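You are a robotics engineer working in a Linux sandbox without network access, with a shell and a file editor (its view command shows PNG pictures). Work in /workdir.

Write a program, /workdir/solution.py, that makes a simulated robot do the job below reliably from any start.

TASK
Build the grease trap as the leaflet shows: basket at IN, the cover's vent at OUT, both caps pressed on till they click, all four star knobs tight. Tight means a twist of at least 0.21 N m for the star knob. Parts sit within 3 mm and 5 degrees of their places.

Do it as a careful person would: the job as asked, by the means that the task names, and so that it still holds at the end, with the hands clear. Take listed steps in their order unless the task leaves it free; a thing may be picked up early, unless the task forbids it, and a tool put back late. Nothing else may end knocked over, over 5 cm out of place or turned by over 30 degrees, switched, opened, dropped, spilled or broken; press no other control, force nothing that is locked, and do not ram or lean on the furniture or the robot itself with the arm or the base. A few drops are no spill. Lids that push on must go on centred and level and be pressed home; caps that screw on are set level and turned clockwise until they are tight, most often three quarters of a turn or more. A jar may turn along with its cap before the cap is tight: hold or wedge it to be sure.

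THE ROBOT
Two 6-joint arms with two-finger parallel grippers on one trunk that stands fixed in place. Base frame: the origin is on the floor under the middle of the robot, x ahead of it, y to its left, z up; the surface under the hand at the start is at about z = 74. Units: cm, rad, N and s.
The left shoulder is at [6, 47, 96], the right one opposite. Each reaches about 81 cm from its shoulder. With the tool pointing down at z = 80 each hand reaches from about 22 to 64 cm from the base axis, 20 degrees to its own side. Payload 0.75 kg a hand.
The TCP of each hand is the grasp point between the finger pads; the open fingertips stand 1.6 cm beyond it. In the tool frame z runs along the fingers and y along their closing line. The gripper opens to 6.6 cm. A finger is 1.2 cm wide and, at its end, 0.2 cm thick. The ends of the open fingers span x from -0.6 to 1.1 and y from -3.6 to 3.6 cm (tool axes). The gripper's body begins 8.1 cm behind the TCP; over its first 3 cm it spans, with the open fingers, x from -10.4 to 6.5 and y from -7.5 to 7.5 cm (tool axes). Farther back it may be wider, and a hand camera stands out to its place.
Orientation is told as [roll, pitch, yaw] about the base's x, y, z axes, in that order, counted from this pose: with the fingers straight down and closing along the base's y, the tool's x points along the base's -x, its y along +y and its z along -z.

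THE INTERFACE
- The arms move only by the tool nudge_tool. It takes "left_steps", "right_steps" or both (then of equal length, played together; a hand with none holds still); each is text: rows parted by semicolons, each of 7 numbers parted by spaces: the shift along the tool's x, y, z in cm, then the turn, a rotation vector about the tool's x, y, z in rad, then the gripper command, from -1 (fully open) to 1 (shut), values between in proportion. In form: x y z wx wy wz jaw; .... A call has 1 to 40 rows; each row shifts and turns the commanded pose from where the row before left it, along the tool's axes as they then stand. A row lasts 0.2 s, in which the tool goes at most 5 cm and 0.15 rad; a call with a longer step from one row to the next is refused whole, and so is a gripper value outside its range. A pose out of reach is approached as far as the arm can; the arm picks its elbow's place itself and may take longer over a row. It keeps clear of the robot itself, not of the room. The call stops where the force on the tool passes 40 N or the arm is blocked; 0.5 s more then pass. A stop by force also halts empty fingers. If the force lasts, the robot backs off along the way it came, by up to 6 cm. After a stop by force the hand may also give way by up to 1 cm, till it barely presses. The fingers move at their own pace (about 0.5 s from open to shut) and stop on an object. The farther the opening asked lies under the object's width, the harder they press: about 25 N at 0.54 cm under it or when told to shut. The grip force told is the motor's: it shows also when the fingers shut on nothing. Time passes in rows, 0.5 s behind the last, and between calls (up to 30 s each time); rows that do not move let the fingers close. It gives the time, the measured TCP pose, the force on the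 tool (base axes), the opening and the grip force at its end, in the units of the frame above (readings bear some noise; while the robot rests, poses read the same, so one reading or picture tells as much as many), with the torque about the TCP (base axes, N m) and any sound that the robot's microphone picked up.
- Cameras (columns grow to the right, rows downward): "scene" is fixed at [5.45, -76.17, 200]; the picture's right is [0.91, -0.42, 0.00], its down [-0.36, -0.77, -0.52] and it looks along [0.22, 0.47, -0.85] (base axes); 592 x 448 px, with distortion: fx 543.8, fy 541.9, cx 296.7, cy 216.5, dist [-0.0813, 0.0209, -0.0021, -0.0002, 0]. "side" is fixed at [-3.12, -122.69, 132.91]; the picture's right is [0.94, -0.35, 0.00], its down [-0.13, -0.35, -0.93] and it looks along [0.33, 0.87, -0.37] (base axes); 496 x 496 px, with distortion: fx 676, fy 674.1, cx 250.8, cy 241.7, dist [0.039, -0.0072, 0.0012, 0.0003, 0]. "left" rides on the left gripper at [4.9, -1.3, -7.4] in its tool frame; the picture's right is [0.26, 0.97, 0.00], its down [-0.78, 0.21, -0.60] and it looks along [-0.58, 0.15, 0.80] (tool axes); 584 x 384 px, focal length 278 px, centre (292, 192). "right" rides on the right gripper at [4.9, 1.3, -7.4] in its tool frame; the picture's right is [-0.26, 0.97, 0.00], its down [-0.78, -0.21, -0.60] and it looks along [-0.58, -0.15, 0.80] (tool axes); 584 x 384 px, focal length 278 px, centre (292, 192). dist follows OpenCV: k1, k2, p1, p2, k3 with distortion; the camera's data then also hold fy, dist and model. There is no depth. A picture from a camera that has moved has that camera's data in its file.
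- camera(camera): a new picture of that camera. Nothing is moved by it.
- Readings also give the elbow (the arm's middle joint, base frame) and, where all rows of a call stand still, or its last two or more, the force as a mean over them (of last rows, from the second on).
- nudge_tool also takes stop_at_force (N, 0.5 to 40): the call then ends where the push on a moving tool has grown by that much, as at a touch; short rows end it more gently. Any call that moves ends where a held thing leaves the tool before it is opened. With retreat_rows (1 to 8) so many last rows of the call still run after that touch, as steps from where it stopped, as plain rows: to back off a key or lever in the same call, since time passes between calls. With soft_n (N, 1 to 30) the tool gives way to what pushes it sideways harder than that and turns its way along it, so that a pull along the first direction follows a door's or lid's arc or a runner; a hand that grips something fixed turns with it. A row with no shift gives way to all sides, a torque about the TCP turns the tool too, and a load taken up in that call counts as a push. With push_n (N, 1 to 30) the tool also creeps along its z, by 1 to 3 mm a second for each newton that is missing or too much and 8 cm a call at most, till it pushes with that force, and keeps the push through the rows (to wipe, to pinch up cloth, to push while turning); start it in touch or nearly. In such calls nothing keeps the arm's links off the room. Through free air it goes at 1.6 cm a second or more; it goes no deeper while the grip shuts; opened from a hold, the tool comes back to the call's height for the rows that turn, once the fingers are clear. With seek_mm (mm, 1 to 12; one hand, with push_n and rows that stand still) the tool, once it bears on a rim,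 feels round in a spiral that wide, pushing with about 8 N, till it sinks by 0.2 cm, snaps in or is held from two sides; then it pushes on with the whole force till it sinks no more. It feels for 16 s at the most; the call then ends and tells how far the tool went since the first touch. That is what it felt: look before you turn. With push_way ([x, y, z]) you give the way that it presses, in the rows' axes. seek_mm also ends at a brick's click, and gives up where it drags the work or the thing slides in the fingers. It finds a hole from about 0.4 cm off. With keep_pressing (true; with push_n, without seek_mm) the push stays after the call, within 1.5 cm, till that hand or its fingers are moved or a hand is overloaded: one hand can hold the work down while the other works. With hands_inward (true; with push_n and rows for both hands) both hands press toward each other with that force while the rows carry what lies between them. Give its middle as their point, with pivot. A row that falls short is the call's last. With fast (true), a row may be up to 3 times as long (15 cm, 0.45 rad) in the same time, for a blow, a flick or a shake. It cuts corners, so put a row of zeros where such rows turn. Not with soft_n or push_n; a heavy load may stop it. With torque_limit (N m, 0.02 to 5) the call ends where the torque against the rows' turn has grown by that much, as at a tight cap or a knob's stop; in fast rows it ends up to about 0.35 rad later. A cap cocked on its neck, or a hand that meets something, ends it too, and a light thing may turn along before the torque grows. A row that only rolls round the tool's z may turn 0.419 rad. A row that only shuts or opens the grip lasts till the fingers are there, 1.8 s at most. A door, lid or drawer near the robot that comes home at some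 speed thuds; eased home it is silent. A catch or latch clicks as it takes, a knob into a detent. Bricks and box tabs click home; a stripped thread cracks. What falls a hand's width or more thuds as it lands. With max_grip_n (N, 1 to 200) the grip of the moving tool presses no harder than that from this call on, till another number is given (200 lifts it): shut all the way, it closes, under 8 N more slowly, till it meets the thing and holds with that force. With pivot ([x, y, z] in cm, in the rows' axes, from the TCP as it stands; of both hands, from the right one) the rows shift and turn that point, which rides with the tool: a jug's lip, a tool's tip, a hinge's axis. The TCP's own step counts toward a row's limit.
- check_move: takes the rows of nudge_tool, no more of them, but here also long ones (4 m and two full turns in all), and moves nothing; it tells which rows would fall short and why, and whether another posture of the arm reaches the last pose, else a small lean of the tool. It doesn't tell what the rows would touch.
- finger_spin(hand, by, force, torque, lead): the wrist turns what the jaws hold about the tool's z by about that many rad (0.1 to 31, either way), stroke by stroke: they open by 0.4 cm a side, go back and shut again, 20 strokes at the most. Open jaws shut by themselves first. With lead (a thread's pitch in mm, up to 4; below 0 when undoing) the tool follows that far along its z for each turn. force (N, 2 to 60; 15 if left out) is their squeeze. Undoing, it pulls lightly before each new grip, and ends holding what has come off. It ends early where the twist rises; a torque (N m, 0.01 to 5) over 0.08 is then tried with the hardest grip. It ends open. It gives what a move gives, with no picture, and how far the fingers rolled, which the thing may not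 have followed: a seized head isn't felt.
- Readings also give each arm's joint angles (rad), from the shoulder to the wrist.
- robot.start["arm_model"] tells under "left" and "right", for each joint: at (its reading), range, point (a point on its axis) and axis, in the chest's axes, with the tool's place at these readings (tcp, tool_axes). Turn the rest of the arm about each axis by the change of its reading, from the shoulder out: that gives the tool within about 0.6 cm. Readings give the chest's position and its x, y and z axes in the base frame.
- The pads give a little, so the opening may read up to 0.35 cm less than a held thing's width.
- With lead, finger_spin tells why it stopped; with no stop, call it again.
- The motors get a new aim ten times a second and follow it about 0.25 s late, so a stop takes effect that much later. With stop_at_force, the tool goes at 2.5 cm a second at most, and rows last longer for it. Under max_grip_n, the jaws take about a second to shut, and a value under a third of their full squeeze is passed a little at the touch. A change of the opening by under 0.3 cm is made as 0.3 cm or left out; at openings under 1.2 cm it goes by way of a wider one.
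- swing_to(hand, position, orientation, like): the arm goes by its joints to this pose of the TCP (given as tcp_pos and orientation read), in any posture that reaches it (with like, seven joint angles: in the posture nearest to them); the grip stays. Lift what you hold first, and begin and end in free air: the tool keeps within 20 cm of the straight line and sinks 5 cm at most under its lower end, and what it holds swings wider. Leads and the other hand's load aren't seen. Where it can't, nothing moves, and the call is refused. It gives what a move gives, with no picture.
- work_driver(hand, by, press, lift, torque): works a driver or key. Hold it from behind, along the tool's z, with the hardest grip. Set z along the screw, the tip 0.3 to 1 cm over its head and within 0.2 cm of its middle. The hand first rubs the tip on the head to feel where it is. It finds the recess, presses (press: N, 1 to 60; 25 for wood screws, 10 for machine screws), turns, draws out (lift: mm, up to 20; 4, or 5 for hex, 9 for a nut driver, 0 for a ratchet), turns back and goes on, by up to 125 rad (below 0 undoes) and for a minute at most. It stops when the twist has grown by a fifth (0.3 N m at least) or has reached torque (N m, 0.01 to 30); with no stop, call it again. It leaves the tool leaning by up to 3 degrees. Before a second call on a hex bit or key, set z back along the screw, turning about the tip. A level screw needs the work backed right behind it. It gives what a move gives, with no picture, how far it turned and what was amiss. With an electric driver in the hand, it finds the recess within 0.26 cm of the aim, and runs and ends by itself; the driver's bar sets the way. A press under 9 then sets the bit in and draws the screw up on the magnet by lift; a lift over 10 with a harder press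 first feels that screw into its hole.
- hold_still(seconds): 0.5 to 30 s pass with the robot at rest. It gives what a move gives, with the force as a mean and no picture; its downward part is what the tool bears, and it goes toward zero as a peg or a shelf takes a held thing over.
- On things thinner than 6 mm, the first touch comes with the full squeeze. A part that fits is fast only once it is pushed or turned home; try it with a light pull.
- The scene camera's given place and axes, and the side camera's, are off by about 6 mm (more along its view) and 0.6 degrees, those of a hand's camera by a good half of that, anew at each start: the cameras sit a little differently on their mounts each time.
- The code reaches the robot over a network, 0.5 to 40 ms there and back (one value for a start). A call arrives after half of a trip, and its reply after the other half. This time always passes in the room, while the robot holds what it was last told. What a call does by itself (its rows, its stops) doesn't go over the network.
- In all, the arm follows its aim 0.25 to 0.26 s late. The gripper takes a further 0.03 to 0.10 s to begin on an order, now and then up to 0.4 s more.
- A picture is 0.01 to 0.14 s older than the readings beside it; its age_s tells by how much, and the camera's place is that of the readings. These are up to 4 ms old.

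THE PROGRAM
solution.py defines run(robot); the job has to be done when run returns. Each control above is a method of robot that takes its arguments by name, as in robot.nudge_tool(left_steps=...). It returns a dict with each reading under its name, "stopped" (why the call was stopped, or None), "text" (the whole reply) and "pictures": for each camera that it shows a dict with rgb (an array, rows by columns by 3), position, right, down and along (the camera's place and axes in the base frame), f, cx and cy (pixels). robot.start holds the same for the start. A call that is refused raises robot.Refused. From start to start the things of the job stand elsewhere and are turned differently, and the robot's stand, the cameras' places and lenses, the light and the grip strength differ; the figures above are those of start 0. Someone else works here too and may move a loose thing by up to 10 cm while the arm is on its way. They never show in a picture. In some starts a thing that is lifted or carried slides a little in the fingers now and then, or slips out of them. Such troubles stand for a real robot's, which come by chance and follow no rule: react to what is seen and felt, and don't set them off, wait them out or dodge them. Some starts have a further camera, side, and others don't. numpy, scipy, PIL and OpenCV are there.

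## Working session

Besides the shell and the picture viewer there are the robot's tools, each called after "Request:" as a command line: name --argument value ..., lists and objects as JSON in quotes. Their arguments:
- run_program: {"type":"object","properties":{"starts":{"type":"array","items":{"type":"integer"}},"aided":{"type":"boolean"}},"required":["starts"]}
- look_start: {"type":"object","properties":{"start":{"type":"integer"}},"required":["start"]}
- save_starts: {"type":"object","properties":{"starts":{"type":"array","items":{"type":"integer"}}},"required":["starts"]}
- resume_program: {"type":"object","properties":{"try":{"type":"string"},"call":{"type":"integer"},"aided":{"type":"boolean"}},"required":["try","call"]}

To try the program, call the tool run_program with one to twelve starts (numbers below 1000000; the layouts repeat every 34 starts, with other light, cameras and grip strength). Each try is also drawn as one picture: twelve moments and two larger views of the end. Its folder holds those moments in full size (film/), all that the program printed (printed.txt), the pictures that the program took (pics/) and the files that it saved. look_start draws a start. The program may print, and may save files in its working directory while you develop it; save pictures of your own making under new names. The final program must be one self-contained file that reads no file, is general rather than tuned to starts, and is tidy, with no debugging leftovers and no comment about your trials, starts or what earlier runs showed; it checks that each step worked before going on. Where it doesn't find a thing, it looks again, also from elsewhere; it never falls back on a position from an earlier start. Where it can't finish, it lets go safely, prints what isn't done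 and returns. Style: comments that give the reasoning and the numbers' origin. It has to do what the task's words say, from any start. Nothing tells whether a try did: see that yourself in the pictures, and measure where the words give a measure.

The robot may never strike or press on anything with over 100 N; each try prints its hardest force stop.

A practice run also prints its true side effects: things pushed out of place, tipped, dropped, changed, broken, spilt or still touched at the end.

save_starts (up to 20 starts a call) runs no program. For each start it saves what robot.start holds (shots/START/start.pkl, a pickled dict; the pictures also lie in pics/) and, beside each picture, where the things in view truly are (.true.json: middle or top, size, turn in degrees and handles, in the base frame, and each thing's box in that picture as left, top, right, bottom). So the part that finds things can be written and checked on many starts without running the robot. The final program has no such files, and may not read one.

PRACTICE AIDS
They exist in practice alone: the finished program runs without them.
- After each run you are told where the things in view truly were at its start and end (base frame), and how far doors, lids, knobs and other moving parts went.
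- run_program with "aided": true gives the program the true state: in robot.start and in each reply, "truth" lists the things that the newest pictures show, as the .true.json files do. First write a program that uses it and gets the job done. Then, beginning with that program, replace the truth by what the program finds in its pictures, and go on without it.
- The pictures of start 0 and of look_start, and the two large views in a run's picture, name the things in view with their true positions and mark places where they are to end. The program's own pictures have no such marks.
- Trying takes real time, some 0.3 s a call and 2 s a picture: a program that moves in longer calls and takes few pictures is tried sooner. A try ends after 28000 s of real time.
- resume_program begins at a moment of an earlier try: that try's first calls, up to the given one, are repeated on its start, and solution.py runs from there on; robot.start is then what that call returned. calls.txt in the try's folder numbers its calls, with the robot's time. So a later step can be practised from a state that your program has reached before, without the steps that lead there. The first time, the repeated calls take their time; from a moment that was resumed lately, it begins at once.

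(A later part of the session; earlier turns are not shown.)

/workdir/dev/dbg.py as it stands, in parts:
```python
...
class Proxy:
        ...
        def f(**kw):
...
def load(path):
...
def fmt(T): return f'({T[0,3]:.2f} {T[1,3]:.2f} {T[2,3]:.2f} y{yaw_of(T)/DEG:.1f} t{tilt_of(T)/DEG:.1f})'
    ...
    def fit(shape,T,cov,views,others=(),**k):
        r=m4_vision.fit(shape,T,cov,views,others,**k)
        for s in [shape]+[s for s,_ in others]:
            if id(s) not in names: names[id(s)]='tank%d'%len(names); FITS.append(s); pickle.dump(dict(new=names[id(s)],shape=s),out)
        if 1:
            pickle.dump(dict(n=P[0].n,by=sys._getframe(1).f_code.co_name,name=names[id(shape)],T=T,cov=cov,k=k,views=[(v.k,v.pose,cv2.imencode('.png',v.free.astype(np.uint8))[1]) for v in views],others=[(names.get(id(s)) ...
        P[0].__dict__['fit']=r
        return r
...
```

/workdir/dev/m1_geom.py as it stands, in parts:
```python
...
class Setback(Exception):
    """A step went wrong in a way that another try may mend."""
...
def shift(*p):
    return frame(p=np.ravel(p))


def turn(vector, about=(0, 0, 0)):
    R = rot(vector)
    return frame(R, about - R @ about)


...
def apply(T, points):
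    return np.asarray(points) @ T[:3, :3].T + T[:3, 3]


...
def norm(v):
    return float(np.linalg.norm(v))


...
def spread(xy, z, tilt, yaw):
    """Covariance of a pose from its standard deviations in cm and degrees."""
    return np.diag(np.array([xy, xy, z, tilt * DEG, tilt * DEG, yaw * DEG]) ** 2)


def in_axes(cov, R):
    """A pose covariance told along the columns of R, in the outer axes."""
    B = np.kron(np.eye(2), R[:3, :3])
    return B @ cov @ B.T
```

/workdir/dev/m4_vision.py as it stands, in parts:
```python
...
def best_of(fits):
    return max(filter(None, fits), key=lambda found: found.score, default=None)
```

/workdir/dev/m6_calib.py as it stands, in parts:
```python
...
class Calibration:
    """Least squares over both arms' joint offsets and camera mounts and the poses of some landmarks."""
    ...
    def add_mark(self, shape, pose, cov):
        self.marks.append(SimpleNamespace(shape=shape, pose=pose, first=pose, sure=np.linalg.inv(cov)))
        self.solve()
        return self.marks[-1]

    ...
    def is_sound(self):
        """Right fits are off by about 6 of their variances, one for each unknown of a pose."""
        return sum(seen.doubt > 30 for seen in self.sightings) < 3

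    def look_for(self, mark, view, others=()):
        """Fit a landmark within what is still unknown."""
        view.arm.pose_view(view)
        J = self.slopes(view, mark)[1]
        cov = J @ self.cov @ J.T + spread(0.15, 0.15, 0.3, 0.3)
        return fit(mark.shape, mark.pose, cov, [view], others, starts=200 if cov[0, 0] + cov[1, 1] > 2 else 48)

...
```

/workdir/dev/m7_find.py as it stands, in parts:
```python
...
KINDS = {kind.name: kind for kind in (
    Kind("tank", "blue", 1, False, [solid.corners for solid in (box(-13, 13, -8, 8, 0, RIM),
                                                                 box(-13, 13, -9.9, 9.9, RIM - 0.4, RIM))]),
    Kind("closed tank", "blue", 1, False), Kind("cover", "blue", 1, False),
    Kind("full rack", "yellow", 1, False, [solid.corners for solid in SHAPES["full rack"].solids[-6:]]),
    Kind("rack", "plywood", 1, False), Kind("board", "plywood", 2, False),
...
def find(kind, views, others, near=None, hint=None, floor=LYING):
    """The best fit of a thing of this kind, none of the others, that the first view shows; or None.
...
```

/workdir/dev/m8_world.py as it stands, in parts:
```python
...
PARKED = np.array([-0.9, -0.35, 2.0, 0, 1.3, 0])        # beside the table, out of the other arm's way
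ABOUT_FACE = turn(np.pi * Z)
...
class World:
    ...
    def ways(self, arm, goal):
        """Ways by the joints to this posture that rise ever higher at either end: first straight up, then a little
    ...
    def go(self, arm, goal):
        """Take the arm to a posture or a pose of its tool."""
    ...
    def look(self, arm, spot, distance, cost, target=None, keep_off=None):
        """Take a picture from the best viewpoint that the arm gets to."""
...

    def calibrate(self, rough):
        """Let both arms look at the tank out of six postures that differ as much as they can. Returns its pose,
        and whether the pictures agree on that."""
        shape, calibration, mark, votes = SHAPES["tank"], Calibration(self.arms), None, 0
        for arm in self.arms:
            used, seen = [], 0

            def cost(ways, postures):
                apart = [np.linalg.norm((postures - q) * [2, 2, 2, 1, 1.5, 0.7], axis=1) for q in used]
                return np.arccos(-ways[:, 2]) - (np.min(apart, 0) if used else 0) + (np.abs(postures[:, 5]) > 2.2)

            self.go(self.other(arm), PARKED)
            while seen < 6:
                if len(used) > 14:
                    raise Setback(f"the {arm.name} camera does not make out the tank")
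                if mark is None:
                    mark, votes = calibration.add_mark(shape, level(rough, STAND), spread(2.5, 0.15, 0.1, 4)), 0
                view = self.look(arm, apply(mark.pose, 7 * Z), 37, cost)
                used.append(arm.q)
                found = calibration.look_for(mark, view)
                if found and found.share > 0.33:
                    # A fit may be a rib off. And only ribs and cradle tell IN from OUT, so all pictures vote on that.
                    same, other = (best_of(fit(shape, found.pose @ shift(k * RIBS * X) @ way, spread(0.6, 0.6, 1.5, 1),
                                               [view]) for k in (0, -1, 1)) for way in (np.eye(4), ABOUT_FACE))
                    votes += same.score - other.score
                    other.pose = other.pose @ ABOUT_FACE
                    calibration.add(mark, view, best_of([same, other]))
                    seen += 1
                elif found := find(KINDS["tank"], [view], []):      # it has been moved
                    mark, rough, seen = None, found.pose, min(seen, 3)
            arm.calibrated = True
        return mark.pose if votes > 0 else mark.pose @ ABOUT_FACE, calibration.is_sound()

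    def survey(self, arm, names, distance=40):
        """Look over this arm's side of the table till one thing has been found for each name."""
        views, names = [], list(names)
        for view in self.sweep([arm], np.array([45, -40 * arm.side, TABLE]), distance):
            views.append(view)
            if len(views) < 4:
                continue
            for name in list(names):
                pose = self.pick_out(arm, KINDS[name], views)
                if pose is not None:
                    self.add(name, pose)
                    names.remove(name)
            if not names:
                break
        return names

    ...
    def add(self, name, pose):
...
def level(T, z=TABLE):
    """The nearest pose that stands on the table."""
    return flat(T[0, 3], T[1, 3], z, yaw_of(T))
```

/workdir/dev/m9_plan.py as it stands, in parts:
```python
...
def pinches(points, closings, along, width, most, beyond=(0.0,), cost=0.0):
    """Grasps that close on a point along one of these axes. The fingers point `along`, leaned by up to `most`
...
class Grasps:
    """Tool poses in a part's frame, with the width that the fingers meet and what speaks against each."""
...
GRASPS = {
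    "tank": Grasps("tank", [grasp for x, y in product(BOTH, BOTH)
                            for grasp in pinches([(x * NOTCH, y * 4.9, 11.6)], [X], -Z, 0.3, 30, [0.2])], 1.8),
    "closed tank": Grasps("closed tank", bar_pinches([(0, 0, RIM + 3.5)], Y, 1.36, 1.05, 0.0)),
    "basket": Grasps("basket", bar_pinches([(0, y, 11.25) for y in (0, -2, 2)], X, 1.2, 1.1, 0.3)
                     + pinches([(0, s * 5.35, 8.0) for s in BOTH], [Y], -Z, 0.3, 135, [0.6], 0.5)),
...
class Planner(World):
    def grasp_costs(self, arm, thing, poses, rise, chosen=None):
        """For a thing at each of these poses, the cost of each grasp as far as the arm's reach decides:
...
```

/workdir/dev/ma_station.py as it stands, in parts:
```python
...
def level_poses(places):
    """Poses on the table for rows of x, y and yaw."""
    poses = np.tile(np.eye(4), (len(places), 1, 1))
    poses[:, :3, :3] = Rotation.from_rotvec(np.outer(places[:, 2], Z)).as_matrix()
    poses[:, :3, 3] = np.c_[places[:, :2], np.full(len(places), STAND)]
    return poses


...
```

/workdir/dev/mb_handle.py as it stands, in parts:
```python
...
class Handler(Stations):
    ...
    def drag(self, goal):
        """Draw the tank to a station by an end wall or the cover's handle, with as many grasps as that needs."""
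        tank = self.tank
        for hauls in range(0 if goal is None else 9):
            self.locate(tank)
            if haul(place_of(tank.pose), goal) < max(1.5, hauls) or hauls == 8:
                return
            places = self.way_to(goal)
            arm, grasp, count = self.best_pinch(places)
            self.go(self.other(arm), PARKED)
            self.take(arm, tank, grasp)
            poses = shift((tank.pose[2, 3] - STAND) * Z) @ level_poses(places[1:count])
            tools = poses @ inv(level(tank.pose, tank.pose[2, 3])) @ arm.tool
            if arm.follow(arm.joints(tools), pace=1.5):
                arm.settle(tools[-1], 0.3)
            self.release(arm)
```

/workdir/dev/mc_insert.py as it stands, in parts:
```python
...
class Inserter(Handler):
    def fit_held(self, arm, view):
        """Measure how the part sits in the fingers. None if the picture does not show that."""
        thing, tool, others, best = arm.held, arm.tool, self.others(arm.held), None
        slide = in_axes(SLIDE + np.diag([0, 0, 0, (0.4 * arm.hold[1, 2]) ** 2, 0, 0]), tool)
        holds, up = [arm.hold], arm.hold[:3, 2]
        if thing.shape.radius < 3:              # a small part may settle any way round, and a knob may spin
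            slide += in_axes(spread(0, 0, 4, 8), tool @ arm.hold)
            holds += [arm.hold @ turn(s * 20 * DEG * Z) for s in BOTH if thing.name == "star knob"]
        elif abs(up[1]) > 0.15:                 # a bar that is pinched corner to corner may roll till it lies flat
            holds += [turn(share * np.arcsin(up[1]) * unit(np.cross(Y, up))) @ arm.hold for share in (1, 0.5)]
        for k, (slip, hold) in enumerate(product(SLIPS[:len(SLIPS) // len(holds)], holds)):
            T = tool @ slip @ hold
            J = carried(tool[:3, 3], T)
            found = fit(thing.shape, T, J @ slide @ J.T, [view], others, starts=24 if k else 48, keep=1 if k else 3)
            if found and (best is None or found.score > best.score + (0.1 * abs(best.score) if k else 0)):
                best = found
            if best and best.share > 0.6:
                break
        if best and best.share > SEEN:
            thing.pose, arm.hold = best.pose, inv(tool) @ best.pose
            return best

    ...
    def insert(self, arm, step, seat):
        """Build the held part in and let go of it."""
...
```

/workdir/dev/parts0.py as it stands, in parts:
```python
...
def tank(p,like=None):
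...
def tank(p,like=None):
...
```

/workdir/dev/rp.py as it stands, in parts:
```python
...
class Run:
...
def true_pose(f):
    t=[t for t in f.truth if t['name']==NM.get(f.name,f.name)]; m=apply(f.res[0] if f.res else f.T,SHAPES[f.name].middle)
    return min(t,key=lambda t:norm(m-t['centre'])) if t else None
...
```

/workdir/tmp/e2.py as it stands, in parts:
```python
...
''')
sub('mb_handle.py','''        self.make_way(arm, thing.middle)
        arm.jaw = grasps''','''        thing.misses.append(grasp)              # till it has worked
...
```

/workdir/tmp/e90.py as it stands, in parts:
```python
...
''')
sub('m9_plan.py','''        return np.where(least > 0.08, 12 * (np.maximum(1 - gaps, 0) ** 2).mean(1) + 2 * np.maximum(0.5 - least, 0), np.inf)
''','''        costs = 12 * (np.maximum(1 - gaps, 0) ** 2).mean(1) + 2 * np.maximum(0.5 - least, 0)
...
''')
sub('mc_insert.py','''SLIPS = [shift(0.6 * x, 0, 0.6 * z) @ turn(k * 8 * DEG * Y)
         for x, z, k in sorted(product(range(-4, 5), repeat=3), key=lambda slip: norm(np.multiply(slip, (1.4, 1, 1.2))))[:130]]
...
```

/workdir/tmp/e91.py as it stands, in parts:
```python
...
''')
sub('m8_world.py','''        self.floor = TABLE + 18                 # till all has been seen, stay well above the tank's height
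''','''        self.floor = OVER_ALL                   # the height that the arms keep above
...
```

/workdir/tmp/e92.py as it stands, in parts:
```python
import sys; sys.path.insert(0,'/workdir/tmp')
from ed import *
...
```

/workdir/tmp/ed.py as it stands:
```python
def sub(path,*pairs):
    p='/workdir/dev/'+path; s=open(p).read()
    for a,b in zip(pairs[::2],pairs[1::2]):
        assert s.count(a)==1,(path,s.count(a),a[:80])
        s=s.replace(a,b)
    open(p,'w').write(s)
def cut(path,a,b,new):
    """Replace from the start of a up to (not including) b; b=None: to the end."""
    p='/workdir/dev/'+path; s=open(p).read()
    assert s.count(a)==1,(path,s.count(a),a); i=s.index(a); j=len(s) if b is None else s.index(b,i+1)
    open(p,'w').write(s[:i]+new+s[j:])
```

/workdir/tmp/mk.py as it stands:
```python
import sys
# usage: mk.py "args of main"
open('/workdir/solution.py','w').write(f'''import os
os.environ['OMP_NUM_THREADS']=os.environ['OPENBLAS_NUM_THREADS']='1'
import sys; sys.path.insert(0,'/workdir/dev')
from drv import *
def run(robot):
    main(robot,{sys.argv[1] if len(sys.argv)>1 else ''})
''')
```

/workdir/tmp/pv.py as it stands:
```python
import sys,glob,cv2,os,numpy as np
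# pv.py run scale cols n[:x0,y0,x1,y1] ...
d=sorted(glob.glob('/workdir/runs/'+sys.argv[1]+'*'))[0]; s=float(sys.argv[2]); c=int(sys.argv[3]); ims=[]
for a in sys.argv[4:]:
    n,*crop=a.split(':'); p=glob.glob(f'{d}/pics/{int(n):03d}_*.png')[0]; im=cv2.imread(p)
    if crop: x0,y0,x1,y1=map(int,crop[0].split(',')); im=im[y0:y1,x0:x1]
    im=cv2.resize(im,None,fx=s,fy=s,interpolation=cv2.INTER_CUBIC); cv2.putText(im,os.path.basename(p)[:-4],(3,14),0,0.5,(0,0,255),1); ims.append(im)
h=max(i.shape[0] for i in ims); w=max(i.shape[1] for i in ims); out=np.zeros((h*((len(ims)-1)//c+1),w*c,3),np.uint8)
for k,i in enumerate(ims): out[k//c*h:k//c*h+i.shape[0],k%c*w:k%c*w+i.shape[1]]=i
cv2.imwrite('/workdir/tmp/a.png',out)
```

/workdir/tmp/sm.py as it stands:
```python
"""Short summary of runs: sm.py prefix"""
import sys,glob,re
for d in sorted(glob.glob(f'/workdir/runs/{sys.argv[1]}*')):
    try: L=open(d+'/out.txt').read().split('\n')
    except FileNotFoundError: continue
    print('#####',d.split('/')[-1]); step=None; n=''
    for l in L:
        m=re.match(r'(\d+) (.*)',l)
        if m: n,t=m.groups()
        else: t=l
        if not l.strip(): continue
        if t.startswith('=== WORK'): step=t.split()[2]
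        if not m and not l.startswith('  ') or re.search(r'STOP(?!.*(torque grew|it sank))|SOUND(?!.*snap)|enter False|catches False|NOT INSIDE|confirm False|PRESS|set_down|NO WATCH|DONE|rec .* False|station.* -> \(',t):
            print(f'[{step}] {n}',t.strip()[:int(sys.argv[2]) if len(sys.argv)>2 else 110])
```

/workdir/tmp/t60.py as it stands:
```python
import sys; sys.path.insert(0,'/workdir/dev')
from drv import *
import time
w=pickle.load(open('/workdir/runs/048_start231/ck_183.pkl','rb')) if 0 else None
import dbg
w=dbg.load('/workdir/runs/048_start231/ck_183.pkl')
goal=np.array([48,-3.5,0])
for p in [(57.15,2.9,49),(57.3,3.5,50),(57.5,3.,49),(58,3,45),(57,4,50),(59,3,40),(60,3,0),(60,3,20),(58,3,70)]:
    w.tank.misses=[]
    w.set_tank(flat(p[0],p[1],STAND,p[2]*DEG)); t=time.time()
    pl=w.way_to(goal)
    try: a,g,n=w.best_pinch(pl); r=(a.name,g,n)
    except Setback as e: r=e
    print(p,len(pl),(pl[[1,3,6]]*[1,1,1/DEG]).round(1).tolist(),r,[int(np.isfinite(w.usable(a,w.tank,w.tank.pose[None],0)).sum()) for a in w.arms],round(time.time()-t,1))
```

```bash
cd /workdir/dev; export OMP_NUM_THREADS=1; cat > ../tmp/e93.py <<'E'
import sys; sys.path.insert(0,'/workdir/tmp')
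from ed import *
sub('m9_plan.py','''    "tank": Grasps("tank", [grasp for x, y in product(BOTH, BOTH)
                            for grasp in pinches([(x * NOTCH, y * 4.9, 11.6)], [X], -Z, 0.3, 30, [0.2])], 1.8),
''','''    # By an end wall or, where the hand has to lean lengthwise to reach it, across a side wall and its flange.
    "tank": Grasps("tank", [grasp for x, y in product(BOTH, BOTH)
                            for grasp in pinches([(x * NOTCH, y * 4.9, 11.6)], [X], -Z, 0.3, 30, [0.2])
                            + pinches([(x * 7.5, y * 8.79, 12.6)], [Y], -Z, 2.18, 45, [0.3], 0.6)], 1.8),
''')
cut('m8_world.py','''    def calibrate(self, rough):''','''    def survey(''','''    def calibrate(self, rough):
        """Let both arms look at the tank out of six postures that differ as much as they can. Returns its pose,
        and whether the pictures agree on that."""
        shape, calibration, mark, votes = SHAPES["tank"], Calibration(self.arms), None, 0

        def has_seen_enough(arm):
            # Only what both arms have seen in the same place ties them to each other.
            marks = [seen.mark for seen in calibration.sightings if seen.arm is arm]
            return len(marks) >= 6 and sum(other is mark for other in marks) >= 3

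        for arm in self.arms * 2:
            used = []

            def cost(ways, postures):
                apart = [np.linalg.norm((postures - q) * [2, 2, 2, 1, 1.5, 0.7], axis=1) for q in used]
                return np.arccos(-ways[:, 2]) - (np.min(apart, 0) if used else 0) + (np.abs(postures[:, 5]) > 2.2)

            while not has_seen_enough(arm):
                if len(used) > 14:
                    raise Setback(f"the {arm.name} camera does not make out the tank")
                if not used:
                    self.go(self.other(arm), PARKED)
                if mark is None:
                    mark, votes = calibration.add_mark(shape, level(rough, STAND), spread(2.5, 0.15, 0.1, 4)), 0
                view = self.look(arm, apply(mark.pose, 7 * Z), 37, cost)
                used.append(arm.q)
                found = calibration.look_for(mark, view)
                if found and found.share > 0.33:
                    # A fit may be a rib off. And only ribs and cradle tell IN from OUT, so all pictures vote on that.
                    same, other = (best_of(fit(shape, found.pose @ shift(k * RIBS * X) @ way, spread(0.6, 0.6, 1.5, 1),
                                               [view]) for k in (0, -1, 1)) for way in (np.eye(4), ABOUT_FACE))
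                    votes += same.score - other.score
                    other.pose = other.pose @ ABOUT_FACE
                    calibration.add(mark, view, best_of([same, other]))
                elif found := find(KINDS["tank"], [view], []):      # it may have been moved
                    mark, rough = None, found.pose
            arm.calibrated = True
        return mark.pose if votes > 0 else mark.pose @ ABOUT_FACE, calibration.is_sound()

''')
sub('mb_handle.py','''by an end wall or the cover's handle''','''by a wall or the cover's handle''')
E
cat > ../tmp/t61.py <<'E'
import sys; sys.path.insert(0,'/workdir/dev')
from drv import *
w=dbg.load('/workdir/runs/048_start231/ck_183.pkl'); w.tank.misses=[]
print(len(GRASPS['tank'].poses))
for y in (-8,3):
  for x in (52,56,60,64,68):
    pl=np.array([(x,y,a*DEG) for a in range(0,180,10)])
    c=np.min([w.grasp_costs(a,w.tank,level_poses(pl),0)+GRASPS['tank'].costs for a in w.arms],(0,2))
    print(x,y,' '.join('%3.1f'%v for v in c))
E
python ../tmp/t61.py; python ../tmp/e93.py; python ../tmp/t61.py; python ../tmp/t60.py
```

```text
56
52 -8 0.0 0.0 0.0 0.0 0.1 0.1 0.0 0.0 0.0 0.0 0.0 0.0 0.0 0.0 0.0 0.0 0.0 0.0
56 -8 0.0 0.0 0.0 0.1 0.1 0.0 0.0 0.0 0.0 0.0 0.0 0.0 0.0 0.1 0.0 0.0 0.0 0.0
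60 -8 0.0 0.0 0.1 0.1 0.1 0.1 0.0 0.0 0.0 0.0 0.0 0.1 0.2 0.2 0.1 0.0 0.0 0.0
64 -8 0.1 0.1 0.1 0.6 0.5 0.1 0.1 0.1 0.1 0.1 0.1 0.5 inf inf 0.4 0.1 0.1 0.0
68 -8 0.4 0.7 inf inf inf inf 0.5 0.3 0.4 0.6 inf inf inf inf inf inf 0.4 0.3
52 3 0.0 0.0 0.0 0.0 0.1 0.1 0.0 0.0 0.0 0.0 0.0 0.0 0.0 0.1 0.1 0.0 0.0 0.0
56 3 0.0 0.0 0.0 0.1 0.1 0.4 0.1 0.0 0.0 0.0 0.0 0.0 0.1 0.1 0.1 0.1 0.0 0.0
60 3 0.1 0.1 0.1 0.1 0.7 inf inf 0.2 0.1 0.1 0.0 0.1 0.1 0.2 0.5 0.3 0.1 0.1
64 3 0.2 0.2 0.5 inf inf inf inf inf 0.7 0.3 0.2 0.3 0.5 inf inf inf 0.8 0.4
68 3 inf inf inf inf inf inf inf inf inf inf inf inf inf inf inf inf inf inf
156
52 -8 0.0 0.0 0.0 0.0 0.1 0.1 0.0 0.0 0.0 0.0 0.0 0.0 0.0 0.0 0.0 0.0 0.0 0.0
56 -8 0.0 0.0 0.0 0.1 0.1 0.0 0.0 0.0 0.0 0.0 0.0 0.0 0.0 0.1 0.0 0.0 0.0 0.0
60 -8 0.0 0.0 0.1 0.1 0.1 0.1 0.0 0.0 0.0 0.0 0.0 0.1 0.2 0.2 0.1 0.0 0.0 0.0
64 -8 0.1 0.1 0.1 0.6 0.5 0.1 0.1 0.1 0.1 0.1 0.1 0.5 1.4 1.5 0.4 0.1 0.1 0.0
68 -8 0.4 0.7 0.9 0.9 0.8 0.8 0.5 0.3 0.4 0.6 inf inf inf inf inf 1.4 0.4 0.3
52 3 0.0 0.0 0.0 0.0 0.1 0.1 0.0 0.0 0.0 0.0 0.0 0.0 0.0 0.1 0.1 0.0 0.0 0.0
56 3 0.0 0.0 0.0 0.1 0.1 0.4 0.1 0.0 0.0 0.0 0.0 0.0 0.1 0.1 0.1 0.1 0.0 0.0
60 3 0.1 0.1 0.1 0.1 0.7 0.8 0.9 0.2 0.1 0.1 0.0 0.1 0.1 0.2 0.5 0.3 0.1 0.1
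64 3 0.2 0.2 0.5 1.1 1.3 1.1 1.0 1.0 0.7 0.3 0.2 0.3 0.5 0.8 0.9 0.8 0.8 0.4
68 3 1.0 1.2 1.4 1.4 1.6 1.4 1.4 1.4 1.6 1.6 1.2 1.0 1.0 1.0 1.1 1.1 1.0 1.0
(57.15, 2.9, 49) 25 [[56.6, 2.4, 49.0], [56.0, 2.0, 44.9], [56.0, 2.0, 32.7]] ('right', np.int64(19), np.int64(25)) [0, 12] 0.4
(57.3, 3.5, 50) 26 [[56.5, 3.1, 50.0], [54.8, 2.4, 50.0], [54.0, 2.0, 41.7]] ('right', np.int64(19), np.int64(26)) [1, 10] 0.4
(57.5, 3.0, 49) 25 [[56.8, 2.5, 49.0], [56.0, 2.0, 44.9], [56.0, 2.0, 32.7]] ('right', np.int64(19), np.int64(25)) [0, 12] 0.4
(58, 3, 45) 25 [[57.3, 2.7, 45.0], [56.0, 2.0, 45.0], [56.0, 2.0, 32.7]] ('left', np.int64(40), np.int64(25)) [1, 13] 0.4
(57, 4, 50) 26 [[56.2, 3.5, 50.0], [54.8, 2.5, 50.0], [54.0, 2.0, 41.7]] ('left', np.int64(40), np.int64(26)) [3, 10] 0.3
(59, 3, 40) 17 [[58.3, 2.6, 37.5], [56.9, 1.8, 32.5], [54.9, 0.6, 25.0]] ('right', np.int64(19), np.int64(17)) [1, 11] 0.3
(60, 3, 0) 15 [[59.1, 2.5, 0.0], [57.4, 1.6, 0.0], [54.9, 0.2, 0.0]] ('right', np.int64(12), np.int64(15)) [23, 10] 0.3
(60, 3, 20) 16 [[59.2, 2.6, 18.7], [57.6, 1.7, 16.0], [55.2, 0.4, 12.0]] ('right', np.int64(21), np.int64(16)) [17, 10] 0.3
(58, 3, 70) 31 [[57.2, 2.8, 70.0], [55.6, 2.4, 70.0], [54.0, 2.0, 65.6]] ('right', np.int64(60), np.int64(13)) [18, 16] 0.5
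```

```bash
cd /workdir; cat >> dev/drv.py <<'E'
def sidetest(w):
    g=GRASPS['tank']; g.costs[g.widths<1]+=3
E
python tmp/mk.py "**by_start(s231=dict(until=2),other=dict(until=8,hook=sidetest))"; cat solution.py
```

```text
import os
os.environ['OMP_NUM_THREADS']=os.environ['OPENBLAS_NUM_THREADS']='1'
import sys; sys.path.insert(0,'/workdir/dev')
from drv import *
def run(robot):
    main(robot,**by_start(s231=dict(until=2),other=dict(until=8,hook=sidetest)))
```

Request:
run_program --starts '[231,177,178]' --aided true

```text
start 231: the program ran to its end; ended at 446 s after 178 calls; force stops 0; side effects: none; picture: runs/049_start231/film.png
truly, at the start (base frame, cm): grease trap tank middle [57.8, 2.7, 81.2], turned 111.0 degrees; strainer basket middle [60.3, -39.5, 80.7], turned 71.0 degrees; weir plate middle [64.1, -18.7, 80.9], turned -94.0 degrees; scum plate middle [63.6, -25.9, 80.9], turned -94.0 degrees; weir plate middle [63.9, -22.3, 80.9], turned -94.0 degrees; scum plate middle [63.3, -29.5, 80.9], turned -94.0 degrees; inlet pipe middle [47.5, -20.0, 79.2], turned -94.0 degrees; outlet tee middle [40.5, -36.9, 77.1], turned 152.0 degrees; grease trap cover middle [65.0, 36.0, 76.8], turned 1.0 degrees; rodding cap middle [42.5, 30.5, 75.9], turned 180.0 degrees; star knob middle [39.8, 54.6, 74.8], turned 146.0 degrees; star knob middle [41.3, 46.0, 75.6], turned 180.0 degrees; star knob middle [47.5, 39.4, 75.6], turned 180.0 degrees; star knob middle [39.2, 37.8, 75.6], turned -37.0 degrees; vent cap middle [44.5, 24.0, 75.6], turned 180.0 degrees; lid board middle [55.0, 35.0, 74.4], turned -90.0 degrees
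truly, at the end (base frame, cm): grease trap tank middle [46.3, 1.0, 81.2], turned -79.0 degrees; strainer basket middle [44.7, 9.4, 80.3], turned 102.0 degrees; weir plate middle [64.1, -18.7, 80.9], turned -94.0 degrees; scum plate middle [63.6, -25.9, 80.9], turned -94.0 degrees; weir plate middle [45.7, 5.0, 80.5], turned -79.0 degrees; scum plate middle [63.3, -29.5, 80.9], turned -94.0 degrees; inlet pipe middle [47.5, -20.0, 79.2], turned -94.0 degrees; outlet tee middle [40.5, -36.9, 77.1], turned 152.0 degrees; grease trap cover middle [65.0, 36.0, 76.8], turned 1.0 degrees; rodding cap middle [42.5, 30.5, 75.9], turned 180.0 degrees; star knob middle [39.8, 54.6, 74.8], turned 146.0 degrees; star knob middle [41.3, 46.0, 75.6], turned 180.0 degrees; star knob middle [47.5, 39.4, 75.6], turned 180.0 degrees; star knob middle [39.2, 37.8, 75.6], turned -37.0 degrees; vent cap middle [44.5, 24.0, 75.6], turned 180.0 degrees; lid board middle [55.0, 35.0, 74.4], turned -90.0 degrees

start 177: the program ran to its end; ended at 912 s after 442 calls; force stops 0; side effects: none; picture: runs/049_start177/film.png
truly, at the start (base frame, cm): grease trap tank middle [52.9, -7.0, 81.2], turned 119.0 degrees; strainer basket middle [58.1, -49.9, 80.7], turned -154.0 degrees; weir plate middle [62.5, -28.4, 80.9], turned -90.0 degrees; scum plate middle [62.5, -35.6, 80.9], turned -90.0 degrees; weir plate middle [62.5, -32.0, 80.9], turned -90.0 degrees; scum plate middle [62.5, -39.2, 80.9], turned -90.0 degrees; inlet pipe middle [46.0, -30.9, 79.2], turned -90.0 degrees; outlet tee middle [47.5, -51.3, 77.1], turned -51.0 degrees; grease trap cover middle [60.5, 25.0, 76.8], turned -90.0 degrees; rodding cap middle [42.5, 20.5, 75.9], turned 180.0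 degrees; star knob middle [55.8, 43.4, 74.8], turned -128.0 degrees; star knob middle [38.9, 42.3, 74.8], turned 14.0 degrees; star knob middle [46.2, 29.6, 75.6], turned -13.0 degrees; star knob middle [38.1, 30.9, 74.9], turned 126.0 degrees; vent cap middle [43.0, 14.1, 75.6], turned 77.0 degrees; lid board middle [55.0, 25.0, 74.4], turned -90.0 degrees
truly, at the end (base frame, cm): grease trap tank middle [44.0, -3.7, 81.2], turned -92.0 degrees; strainer basket middle [44.4, 4.7, 80.3], turned 87.0 degrees; weir plate middle [44.1, 0.3, 80.5], turned 88.0 degrees; scum plate middle [43.8, -8.4, 80.5], turned 88.0 degrees; weir plate middle [43.9, -5.5, 80.5], turned 87.0 degrees; scum plate middle [44.0, -2.6, 80.5], turned 88.0 degrees; inlet pipe middle [44.6, 9.1, 83.6], turned 87.0 degrees; outlet tee middle [43.5, -15.4, 81.2], turned -93.0 degrees; grease trap cover middle [60.5, 25.0, 76.8], turned -90.0 degrees; rodding cap middle [43.6, -13.3, 85.4], turned -144.0 degrees; star knob middle [55.8, 43.4, 74.8], turned -128.0 degrees; star knob middle [38.9, 42.3, 74.8], turned 14.0 degrees; star knob middle [46.2, 29.6, 75.6], turned -13.0 degrees; star knob middle [38.1, 30.9, 74.9], turned 126.0 degrees; vent cap middle [43.0, 14.1, 75.6], turned 77.0 degrees; trap parts board middle [55.0, -38.9, 79.1], turned -90.0 degrees

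start 178: the program ran to its end; ended at 858 s after 418 calls; force stops 0; side effects: none; picture: runs/049_start178/film.png
truly, at the start (base frame, cm): grease trap tank middle [55.3, -7.4, 81.2], turned -72.0 degrees; strainer basket middle [69.3, -55.6, 80.3], turned -105.0 degrees; weir plate middle [62.3, -28.8, 80.9], turned -88.0 degrees; scum plate middle [62.6, -36.0, 80.9], turned -88.0 degrees; weir plate middle [62.4, -32.4, 80.9], turned -88.0 degrees; scum plate middle [62.7, -39.6, 80.9], turned -88.0 degrees; inlet pipe middle [45.9, -31.9, 79.2], turned -88.0 degrees; outlet tee middle [39.0, -39.0, 77.1], turned 118.0 degrees; grease trap cover middle [68.2, 25.3, 76.8], turned -24.0 degrees; rodding cap middle [43.7, 20.4, 75.9], turned 180.0 degrees; star knob middle [49.1, 38.6, 75.6], turned -174.0 degrees; star knob middle [43.0, 42.8, 74.8], turned 147.0 degrees; star knob middle [48.8, 27.7, 75.6], turned 163.0 degrees; star knob middle [40.6, 29.6, 75.6], turned -164.0 degrees; vent cap middle [43.1, 12.6, 75.6], turned 1.0 degrees; lid board middle [56.2, 24.8, 74.4], turned -90.0 degrees
truly, at the end (base frame, cm): grease trap tank middle [43.7, -8.2, 81.2], turned 89.0 degrees; strainer basket middle [43.5, -16.7, 80.3], turned 89.0 degrees; weir plate middle [43.5, -12.2, 80.5], turned 89.0 degrees; scum plate middle [43.9, -3.4, 80.5], turned 89.0 degrees; weir plate middle [43.7, -6.3, 80.5], turned 89.0 degrees; scum plate middle [43.6, -9.2, 80.5], turned 89.0 degrees; inlet pipe middle [43.4, -21.0, 83.6], turned -91.0 degrees; outlet tee middle [44.1, 3.5, 81.2], turned 89.0 degrees; grease trap cover middle [68.2, 25.3, 76.8], turned -24.0 degrees; rodding cap middle [44.0, 1.4, 85.5], turned 103.0 degrees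; star knob middle [49.1, 38.6, 75.6], turned -174.0 degrees; star knob middle [43.0, 42.8, 74.8], turned 147.0 degrees; star knob middle [48.8, 27.7, 75.6], turned 163.0 degrees; star knob middle [40.6, 29.6, 75.6], turned -164.0 degrees; vent cap middle [43.1, 12.6, 75.6], turned 1.0 degrees; lid board middle [56.2, 24.8, 74.4], turned -90.0 degrees
```

```bash
cd /workdir; for s in 231 177 178; do echo "## $s"; grep -A3 -E "take \w+ tank|offsets" runs/049_start$s/out.txt | grep -vE "ease|^--|CK|WORK" | cut -c1-110 | head -24; grep -E "rec tank" runs/049_start$s/out.txt | cut -c1-90; done; python tmp/sm.py 049 120
```

```text
## 231
51 offsets [ 0.07 -0.1   0.03  0.14 -0.97 -2.03] [-2.41 -0.35  0.19  6.47  0.46  2.52]
55  rec basket True (60.31 -39.58 74.93 y70.4 t0.4) E[ 0.01 -0.04  0.13] Y71 T0
62  take left tank 118
66   took 0.29 lean 15 E[ 0.24 -0.01  0.13] Y111 T0
76  take right tank 21
81   took 2.16 lean 23 E[0.1  0.06 0.24] Y48 T0
128  take left tank 58
134   took 2.16 lean 30 E[0.12 0.04 0.11] Y1 T0
61  rec tank True (58.10 2.71 74.31 y110.2 t0.1) E[0.29 0.   0.21] Y111 T0
75  rec tank True (54.38 2.01 74.23 y47.4 t0.1) E[0.27 0.02 0.13] Y48 T0
90  rec tank True (48.00 -5.17 74.38 y0.4 t0.1) E[0.11 0.15 0.28] Y1 T0
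126  rec tank True (48.03 -5.14 74.33 y0.4 t0.1) E[0.14 0.14 0.23] Y1 T0
143  rec tank True (46.74 1.01 74.29 y-78.7 t0.3) E[ 0.42 -0.    0.19] Y-79 T0
## 177
52 offsets [-1.02  0.01  0.11  1.37  2.38  1.23] [ 0.64 -0.06  0.37 -0.55 -0.72 -2.79]
56  rec basket True (58.14 -49.48 74.62 y27.0 t0.2) E[ 0.06  0.42 -0.18] Y-154 T0
62  take right tank 66
68   took 2.17 lean 0 E[-0.25  0.45  0.11] Y119 T0
286  take right tank 71
291   took 2.17 lean 23 E[-0.38  0.57  0.13] Y90 T0
302  take right tank 107
307   took 2.17 lean 15 E[-0.35  0.37  0.1 ] Y-171 T0
61  rec tank True (52.68 -6.26 74.25 y119.9 t0.3) E[-0.21  0.69  0.15] Y119 T0
77  rec tank True (43.44 -9.55 74.23 y89.7 t0.2) E[-0.24  0.35  0.13] Y89 T0
285  rec tank True (43.67 -9.20 74.27 y90.1 t0.0) E[-0.32  0.4   0.17] Y90 T0
301  rec tank True (52.27 -7.65 74.22 y-170.3 t0.1) E[-0.33  0.44  0.12] Y-171 T0
317  rec tank True (43.58 -3.33 74.21 y-92.1 t0.1) E[-0.31  0.38  0.11] Y-93 T0
358  rec tank True (43.68 -3.41 74.25 y-92.2 t0.1) E[-0.22  0.3   0.15] Y-93 T0
375  rec tank True (43.62 -3.33 74.20 y-92.2 t0.0) E[-0.28  0.37  0.1 ] Y-93 T0
## 178
49 offsets [-0.67 -0.33 -0.36  2.62 -0.19 -1.92] [-0.83 -0.61  0.58  1.1  -0.28 -0.52]
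53  rec basket True (69.18 -55.24 74.80 y74.2 t6.2) E[-0.13 -0.27  0.36] Y-105 T6
59  take right tank 32
67   took 2.17 lean 23 E[ 0.19 -0.15  0.33] Y-72 T0
282  take right tank 28
290   took 2.17 lean 8 E[ 0.15 -0.13  0.29] Y-68 T0
353  take right tank 31
361   took 2.17 lean 15 E[ 0.17 -0.09  0.27] Y-89 T0
373  take right tank 60
380   took 2.17 lean 23 E[ 0.19 -0.27  0.29] Y6 T0
58  rec tank True (55.47 -7.53 74.45 y-72.2 t0.2) E[ 0.14 -0.13  0.35] Y-72 T0
76  rec tank True (47.90 -7.98 74.45 y-69.9 t0.3) E[ 0.16 -0.07  0.35] Y-70 T0
281  rec tank True (47.56 -8.07 74.42 y-68.8 t0.3) E[ 0.12 -0.16  0.32] Y-68 T0
300  rec tank True (43.20 -5.04 74.39 y-89.5 t0.3) E[ 0.17 -0.14  0.29] Y-89 T0
352  rec tank True (43.31 -4.98 74.37 y-89.0 t0.3) E[ 0.18 -0.09  0.27] Y-89 T0
372  rec tank True (52.38 -7.95 74.47 y5.5 t0.4) E[ 0.13 -0.15  0.37] Y6 T0
390  rec tank True (43.86 -8.10 74.37 y88.1 t0.2) E[ 0.14 -0.11  0.27] Y88 T0
##### 049_start177
[0] 56 station (52.6,-6.6,119) -> (43.5,-9.5,90)
[6] 280 station (43.9,-9.3,90) -> (43.5,-3.5,-90)
[6] 326 set_down (56.99 -46.43 76.38 y162.3 t58.0)
[6] 351 outlet tee: the outlet tee is not seen in the fingers
[6] 359 outlet tee: the outlet tee is not seen in the fingers
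[6] 362 set_down (56.63 -46.20 76.35 y163.0 t57.9)
##### 049_start178
[0] 53 station (55.5,-7.5,-72) -> (48.0,-8.0,-70)
[5] 256 NOT INSIDE
[6] 276 station (47.6,-8.2,-69) -> (43.5,-5.0,-90)
[6] 324 NOT INSIDE
[7] 347 station (43.4,-5.0,-89) -> (43.5,-8.0,90)
##### 049_start231
[0] 55 station (58.1,2.7,110) -> (48.0,-5.0,0)
[1] 121 station (48.0,-5.2,1) -> (46.5,1.0,-80)
```

```bash
cd /workdir/dev; export OMP_NUM_THREADS=1; sed -n '/^32[0-9]/,/^39[0-9]/p' ../runs/049_start177/out.txt | grep -vE "ease|CK" | cut -c1-140 | head -40; python - <<'E'
from rp import *
R=Run('049_start177')
for n in (351,353,359):
    F=[f for f in R.fits if f.n==n and f.res]
    if F:
        k=int(np.argmax([f.res[1] for f in F])); f=F[k]; t=true_pose(f); print(n,len(F),k,fmt(F[0].T),fmt(F[0].res[0]),round(F[0].res[1],2),F[0].res[2],fmt(f.res[0]),round(f.res[1],2),f.res[2],t and (t['centre'],t['yaw'],t['tilt']),apply(F[0].T,SHAPES[f.name].middle))
E
```

```text
325   took 3.04 lean 19 E[0.03 0.42 0.01] Y-55 T60
326  set_down (56.99 -46.43 76.38 y162.3 t58.0)
328   held 0.65 n161 hold [ 0.91 -0.09  4.27] 45 3.04
337  rec outlet tee True (56.57 -46.14 76.38 y163.1 t57.9) E[-0.05  0.56  0.02] Y163 T58
337  take right outlet tee 85
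344   took 3.07 lean 51 E[ 0.01  0.51 -0.01] Y163 T58
345  insert right lean 8
346   held 0.66 n202 hold [ 3.02 -0.01  3.18] 7 3.07
351   held None hold [ 3.02 -0.01  3.18] 7 3.04
outlet tee: the outlet tee is not seen in the fingers
351  RECOVER False
352   held None hold [ 3.02 -0.01  3.18] 7 3.04
358  rec tank True (43.68 -3.41 74.25 y-92.2 t0.1) E[-0.22  0.3   0.15] Y-93 T0
358 === WORK 6 outlet tee
358  insert right lean 7
359   held None hold [ 3.02 -0.01  3.18] 7 3.04
outlet tee: the outlet tee is not seen in the fingers
359  RECOVER True
360   held None hold [ 3.02 -0.01  3.18] 7 3.04
362  set_down (56.63 -46.20 76.35 y163.0 t57.9)
364   held None hold [ 3.02 -0.01  3.18] 7 3.04
375  rec tank True (43.62 -3.33 74.20 y-92.2 t0.0) E[-0.28  0.37  0.1 ] Y-93 T0
375 === WORK 6 outlet tee
379  rec outlet tee True (57.13 -46.70 76.38 y164.5 t57.7) E[-0.07  0.61  0.01] Y164 T58
379  station (43.6,-3.3,-92) -> None
379  take right outlet tee 85
385   took 3.07 lean 51 E[-0.02  0.52  0.  ] Y164 T58
386  insert right lean 8
387   held 0.81 n136 hold [ 3.02 -0.1   3.12] 8 3.07
392   held 0.84 n132 hold [ 3.03 -0.1   3.12] 8 3.07
351 130 0 (43.14 -16.57 93.69 y-92.0 t1.6) (43.16 -16.75 93.61 y-92.1 t0.9) 0.35 130 (43.16 -16.75 93.61 y-92.1 t0.9) 0.35 130 ([43.7, -15.8, 94.3], -84.0, 1) [ 43.18 -15.43  94.46]
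359 130 0 (56.60 -45.92 79.95 y162.0 t58.0) (56.64 -45.84 79.77 y159.5 t59.9) 0.32 130 (56.64 -45.84 79.77 y159.5 t59.9) 0.32 130 ([56.9, -47.2, 80.9], 170.0, 60) [ 56.79 -46.54  81.17]
```

```bash
cd /workdir; cat > tmp/e94.py <<'E'
import sys; sys.path.insert(0,'/workdir/tmp')
from ed import *
sub('mc_insert.py','''        elif abs(up[1]) > 0.15:                 # a bar''','''        elif arm.width > 2.5:                   # a pipe may spin about its axis
            axis, point = (Z, RISER * X) if thing.name == "outlet tee" else (X, 2.6 * Z)
            slide += in_axes(np.diag(np.r_[0, 0, 0, 1.5 * DEG * axis] ** 2), tool @ arm.hold)
            holds += [arm.hold @ turn(k * 7 * DEG * axis, about=point) for k in (-1, 1, -2, 2)]
        elif abs(up[1]) > 0.15:                 # a bar''')
E
python tmp/e94.py; ls runs/047_start232/film | head -20; ls runs/047_start232/pics | grep png | sed -n 38,110p | tr '\n' ' '
```

```text
00_0s.png
01_59s.png
02_120s.png
03_237s.png
04_336s.png
05_518s.png
06_727s.png
07_1064s.png
08_1254s.png
09_1557s.png
10_1826s.png
11_2195s.png
1033_left.png 1035_left.png 103_right.png 1040_left.png 1042_right.png 1044_left.png 1045_right.png 1047_left.png 1048_right.png 1056_left.png 1057_right.png 112_right.png 114_left.png 116_right.png 117_left.png 120_right.png 121_left.png 126_right.png 127_left.png 134_left.png 135_right.png 138_right.png 140_right.png 143_right.png 148_right.png 150_left.png 153_right.png 154_left.png 156_right.png 157_left.png 163_right.png 164_left.png 171_left.png 172_right.png 174_right.png 176_right.png 179_right.png 187_right.png 189_left.png 191_right.png 192_left.png 194_right.png 195_left.png 202_right.png 203_left.png 209_left.png 210_right.png 213_right.png 215_right.png 217_right.png 231_right.png 233_right.png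 235_right.png 237_right.png 240_right.png 242_right.png 244_right.png 246_right.png 248_right.png 252_right.png 255_left.png 257_right.png 258_left.png 260_right.png 261_left.png 267_right.png 268_left.png 275_left.png 276_right.png 278_right.png 280_right.png 282_right.png 289_right.png 
```

View /workdir/runs/047_start232/film.png

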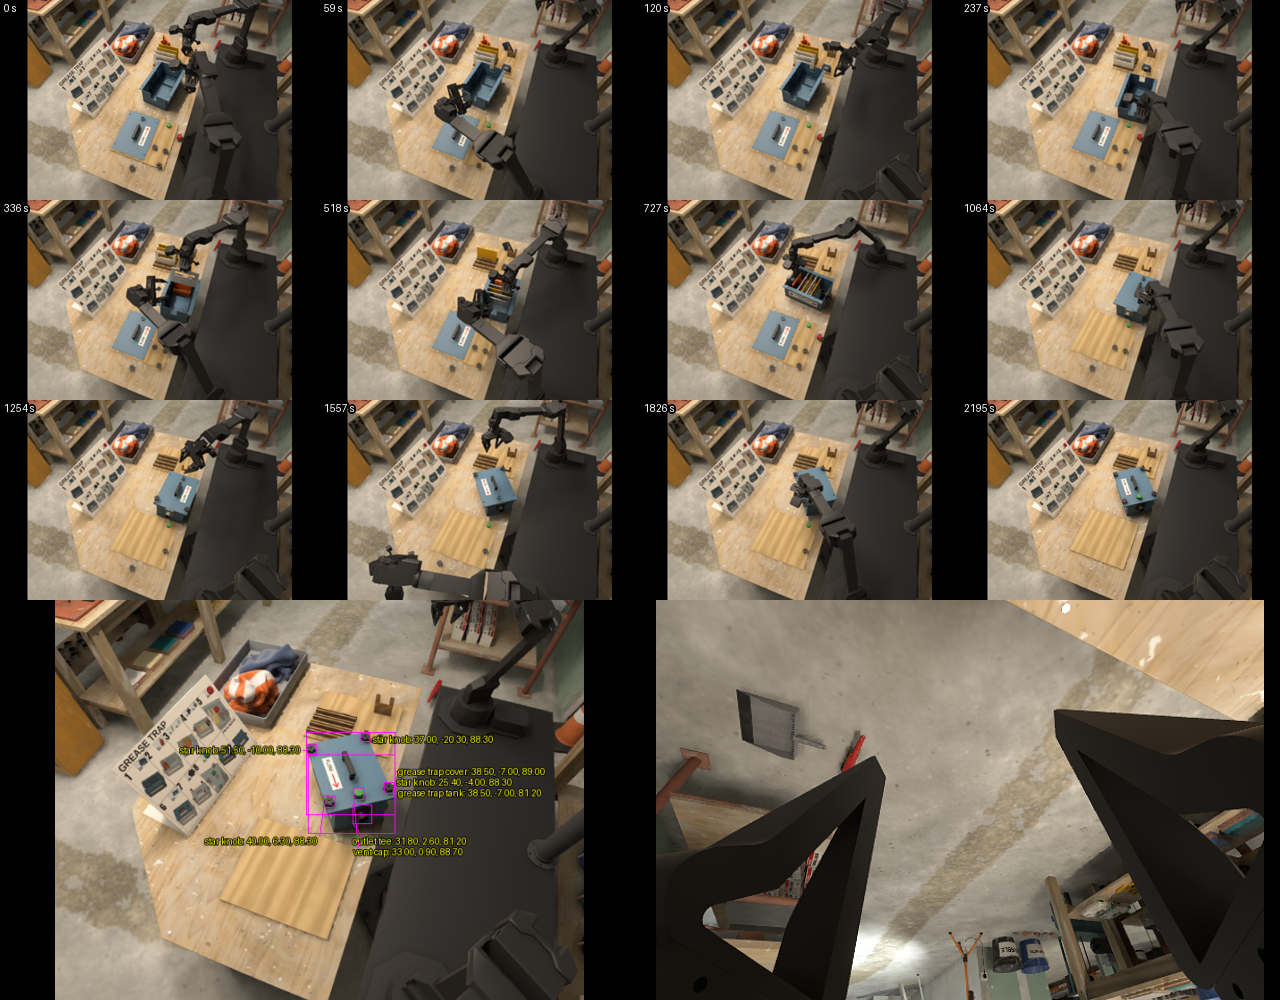

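```bash
cd /workdir; python tmp/pv.py 047_start232 0.55 4 215 217 231 233 240 242 248 252; sed -n '196,215p' runs/047_start232/calls.txt | tr '\n' ';'
```

```text
196 438.8 s nudge_tool;197 443.6 s nudge_tool;198 446.6 s nudge_tool;199 446.6 s camera;200 449.9 s nudge_tool;201 450.0 s camera;202 452.8 s nudge_tool;203 452.9 s camera;204 456.2 s nudge_tool;205 456.3 s camera;206 463.8 s nudge_tool;207 463.8 s camera;208 466.0 s nudge_tool;209 466.0 s camera;210 469.7 s nudge_tool;211 469.8 s camera;212 473.9 s nudge_tool;213 473.9 s camera;214 480.9 s nudge_tool;215 480.9 s camera;
```

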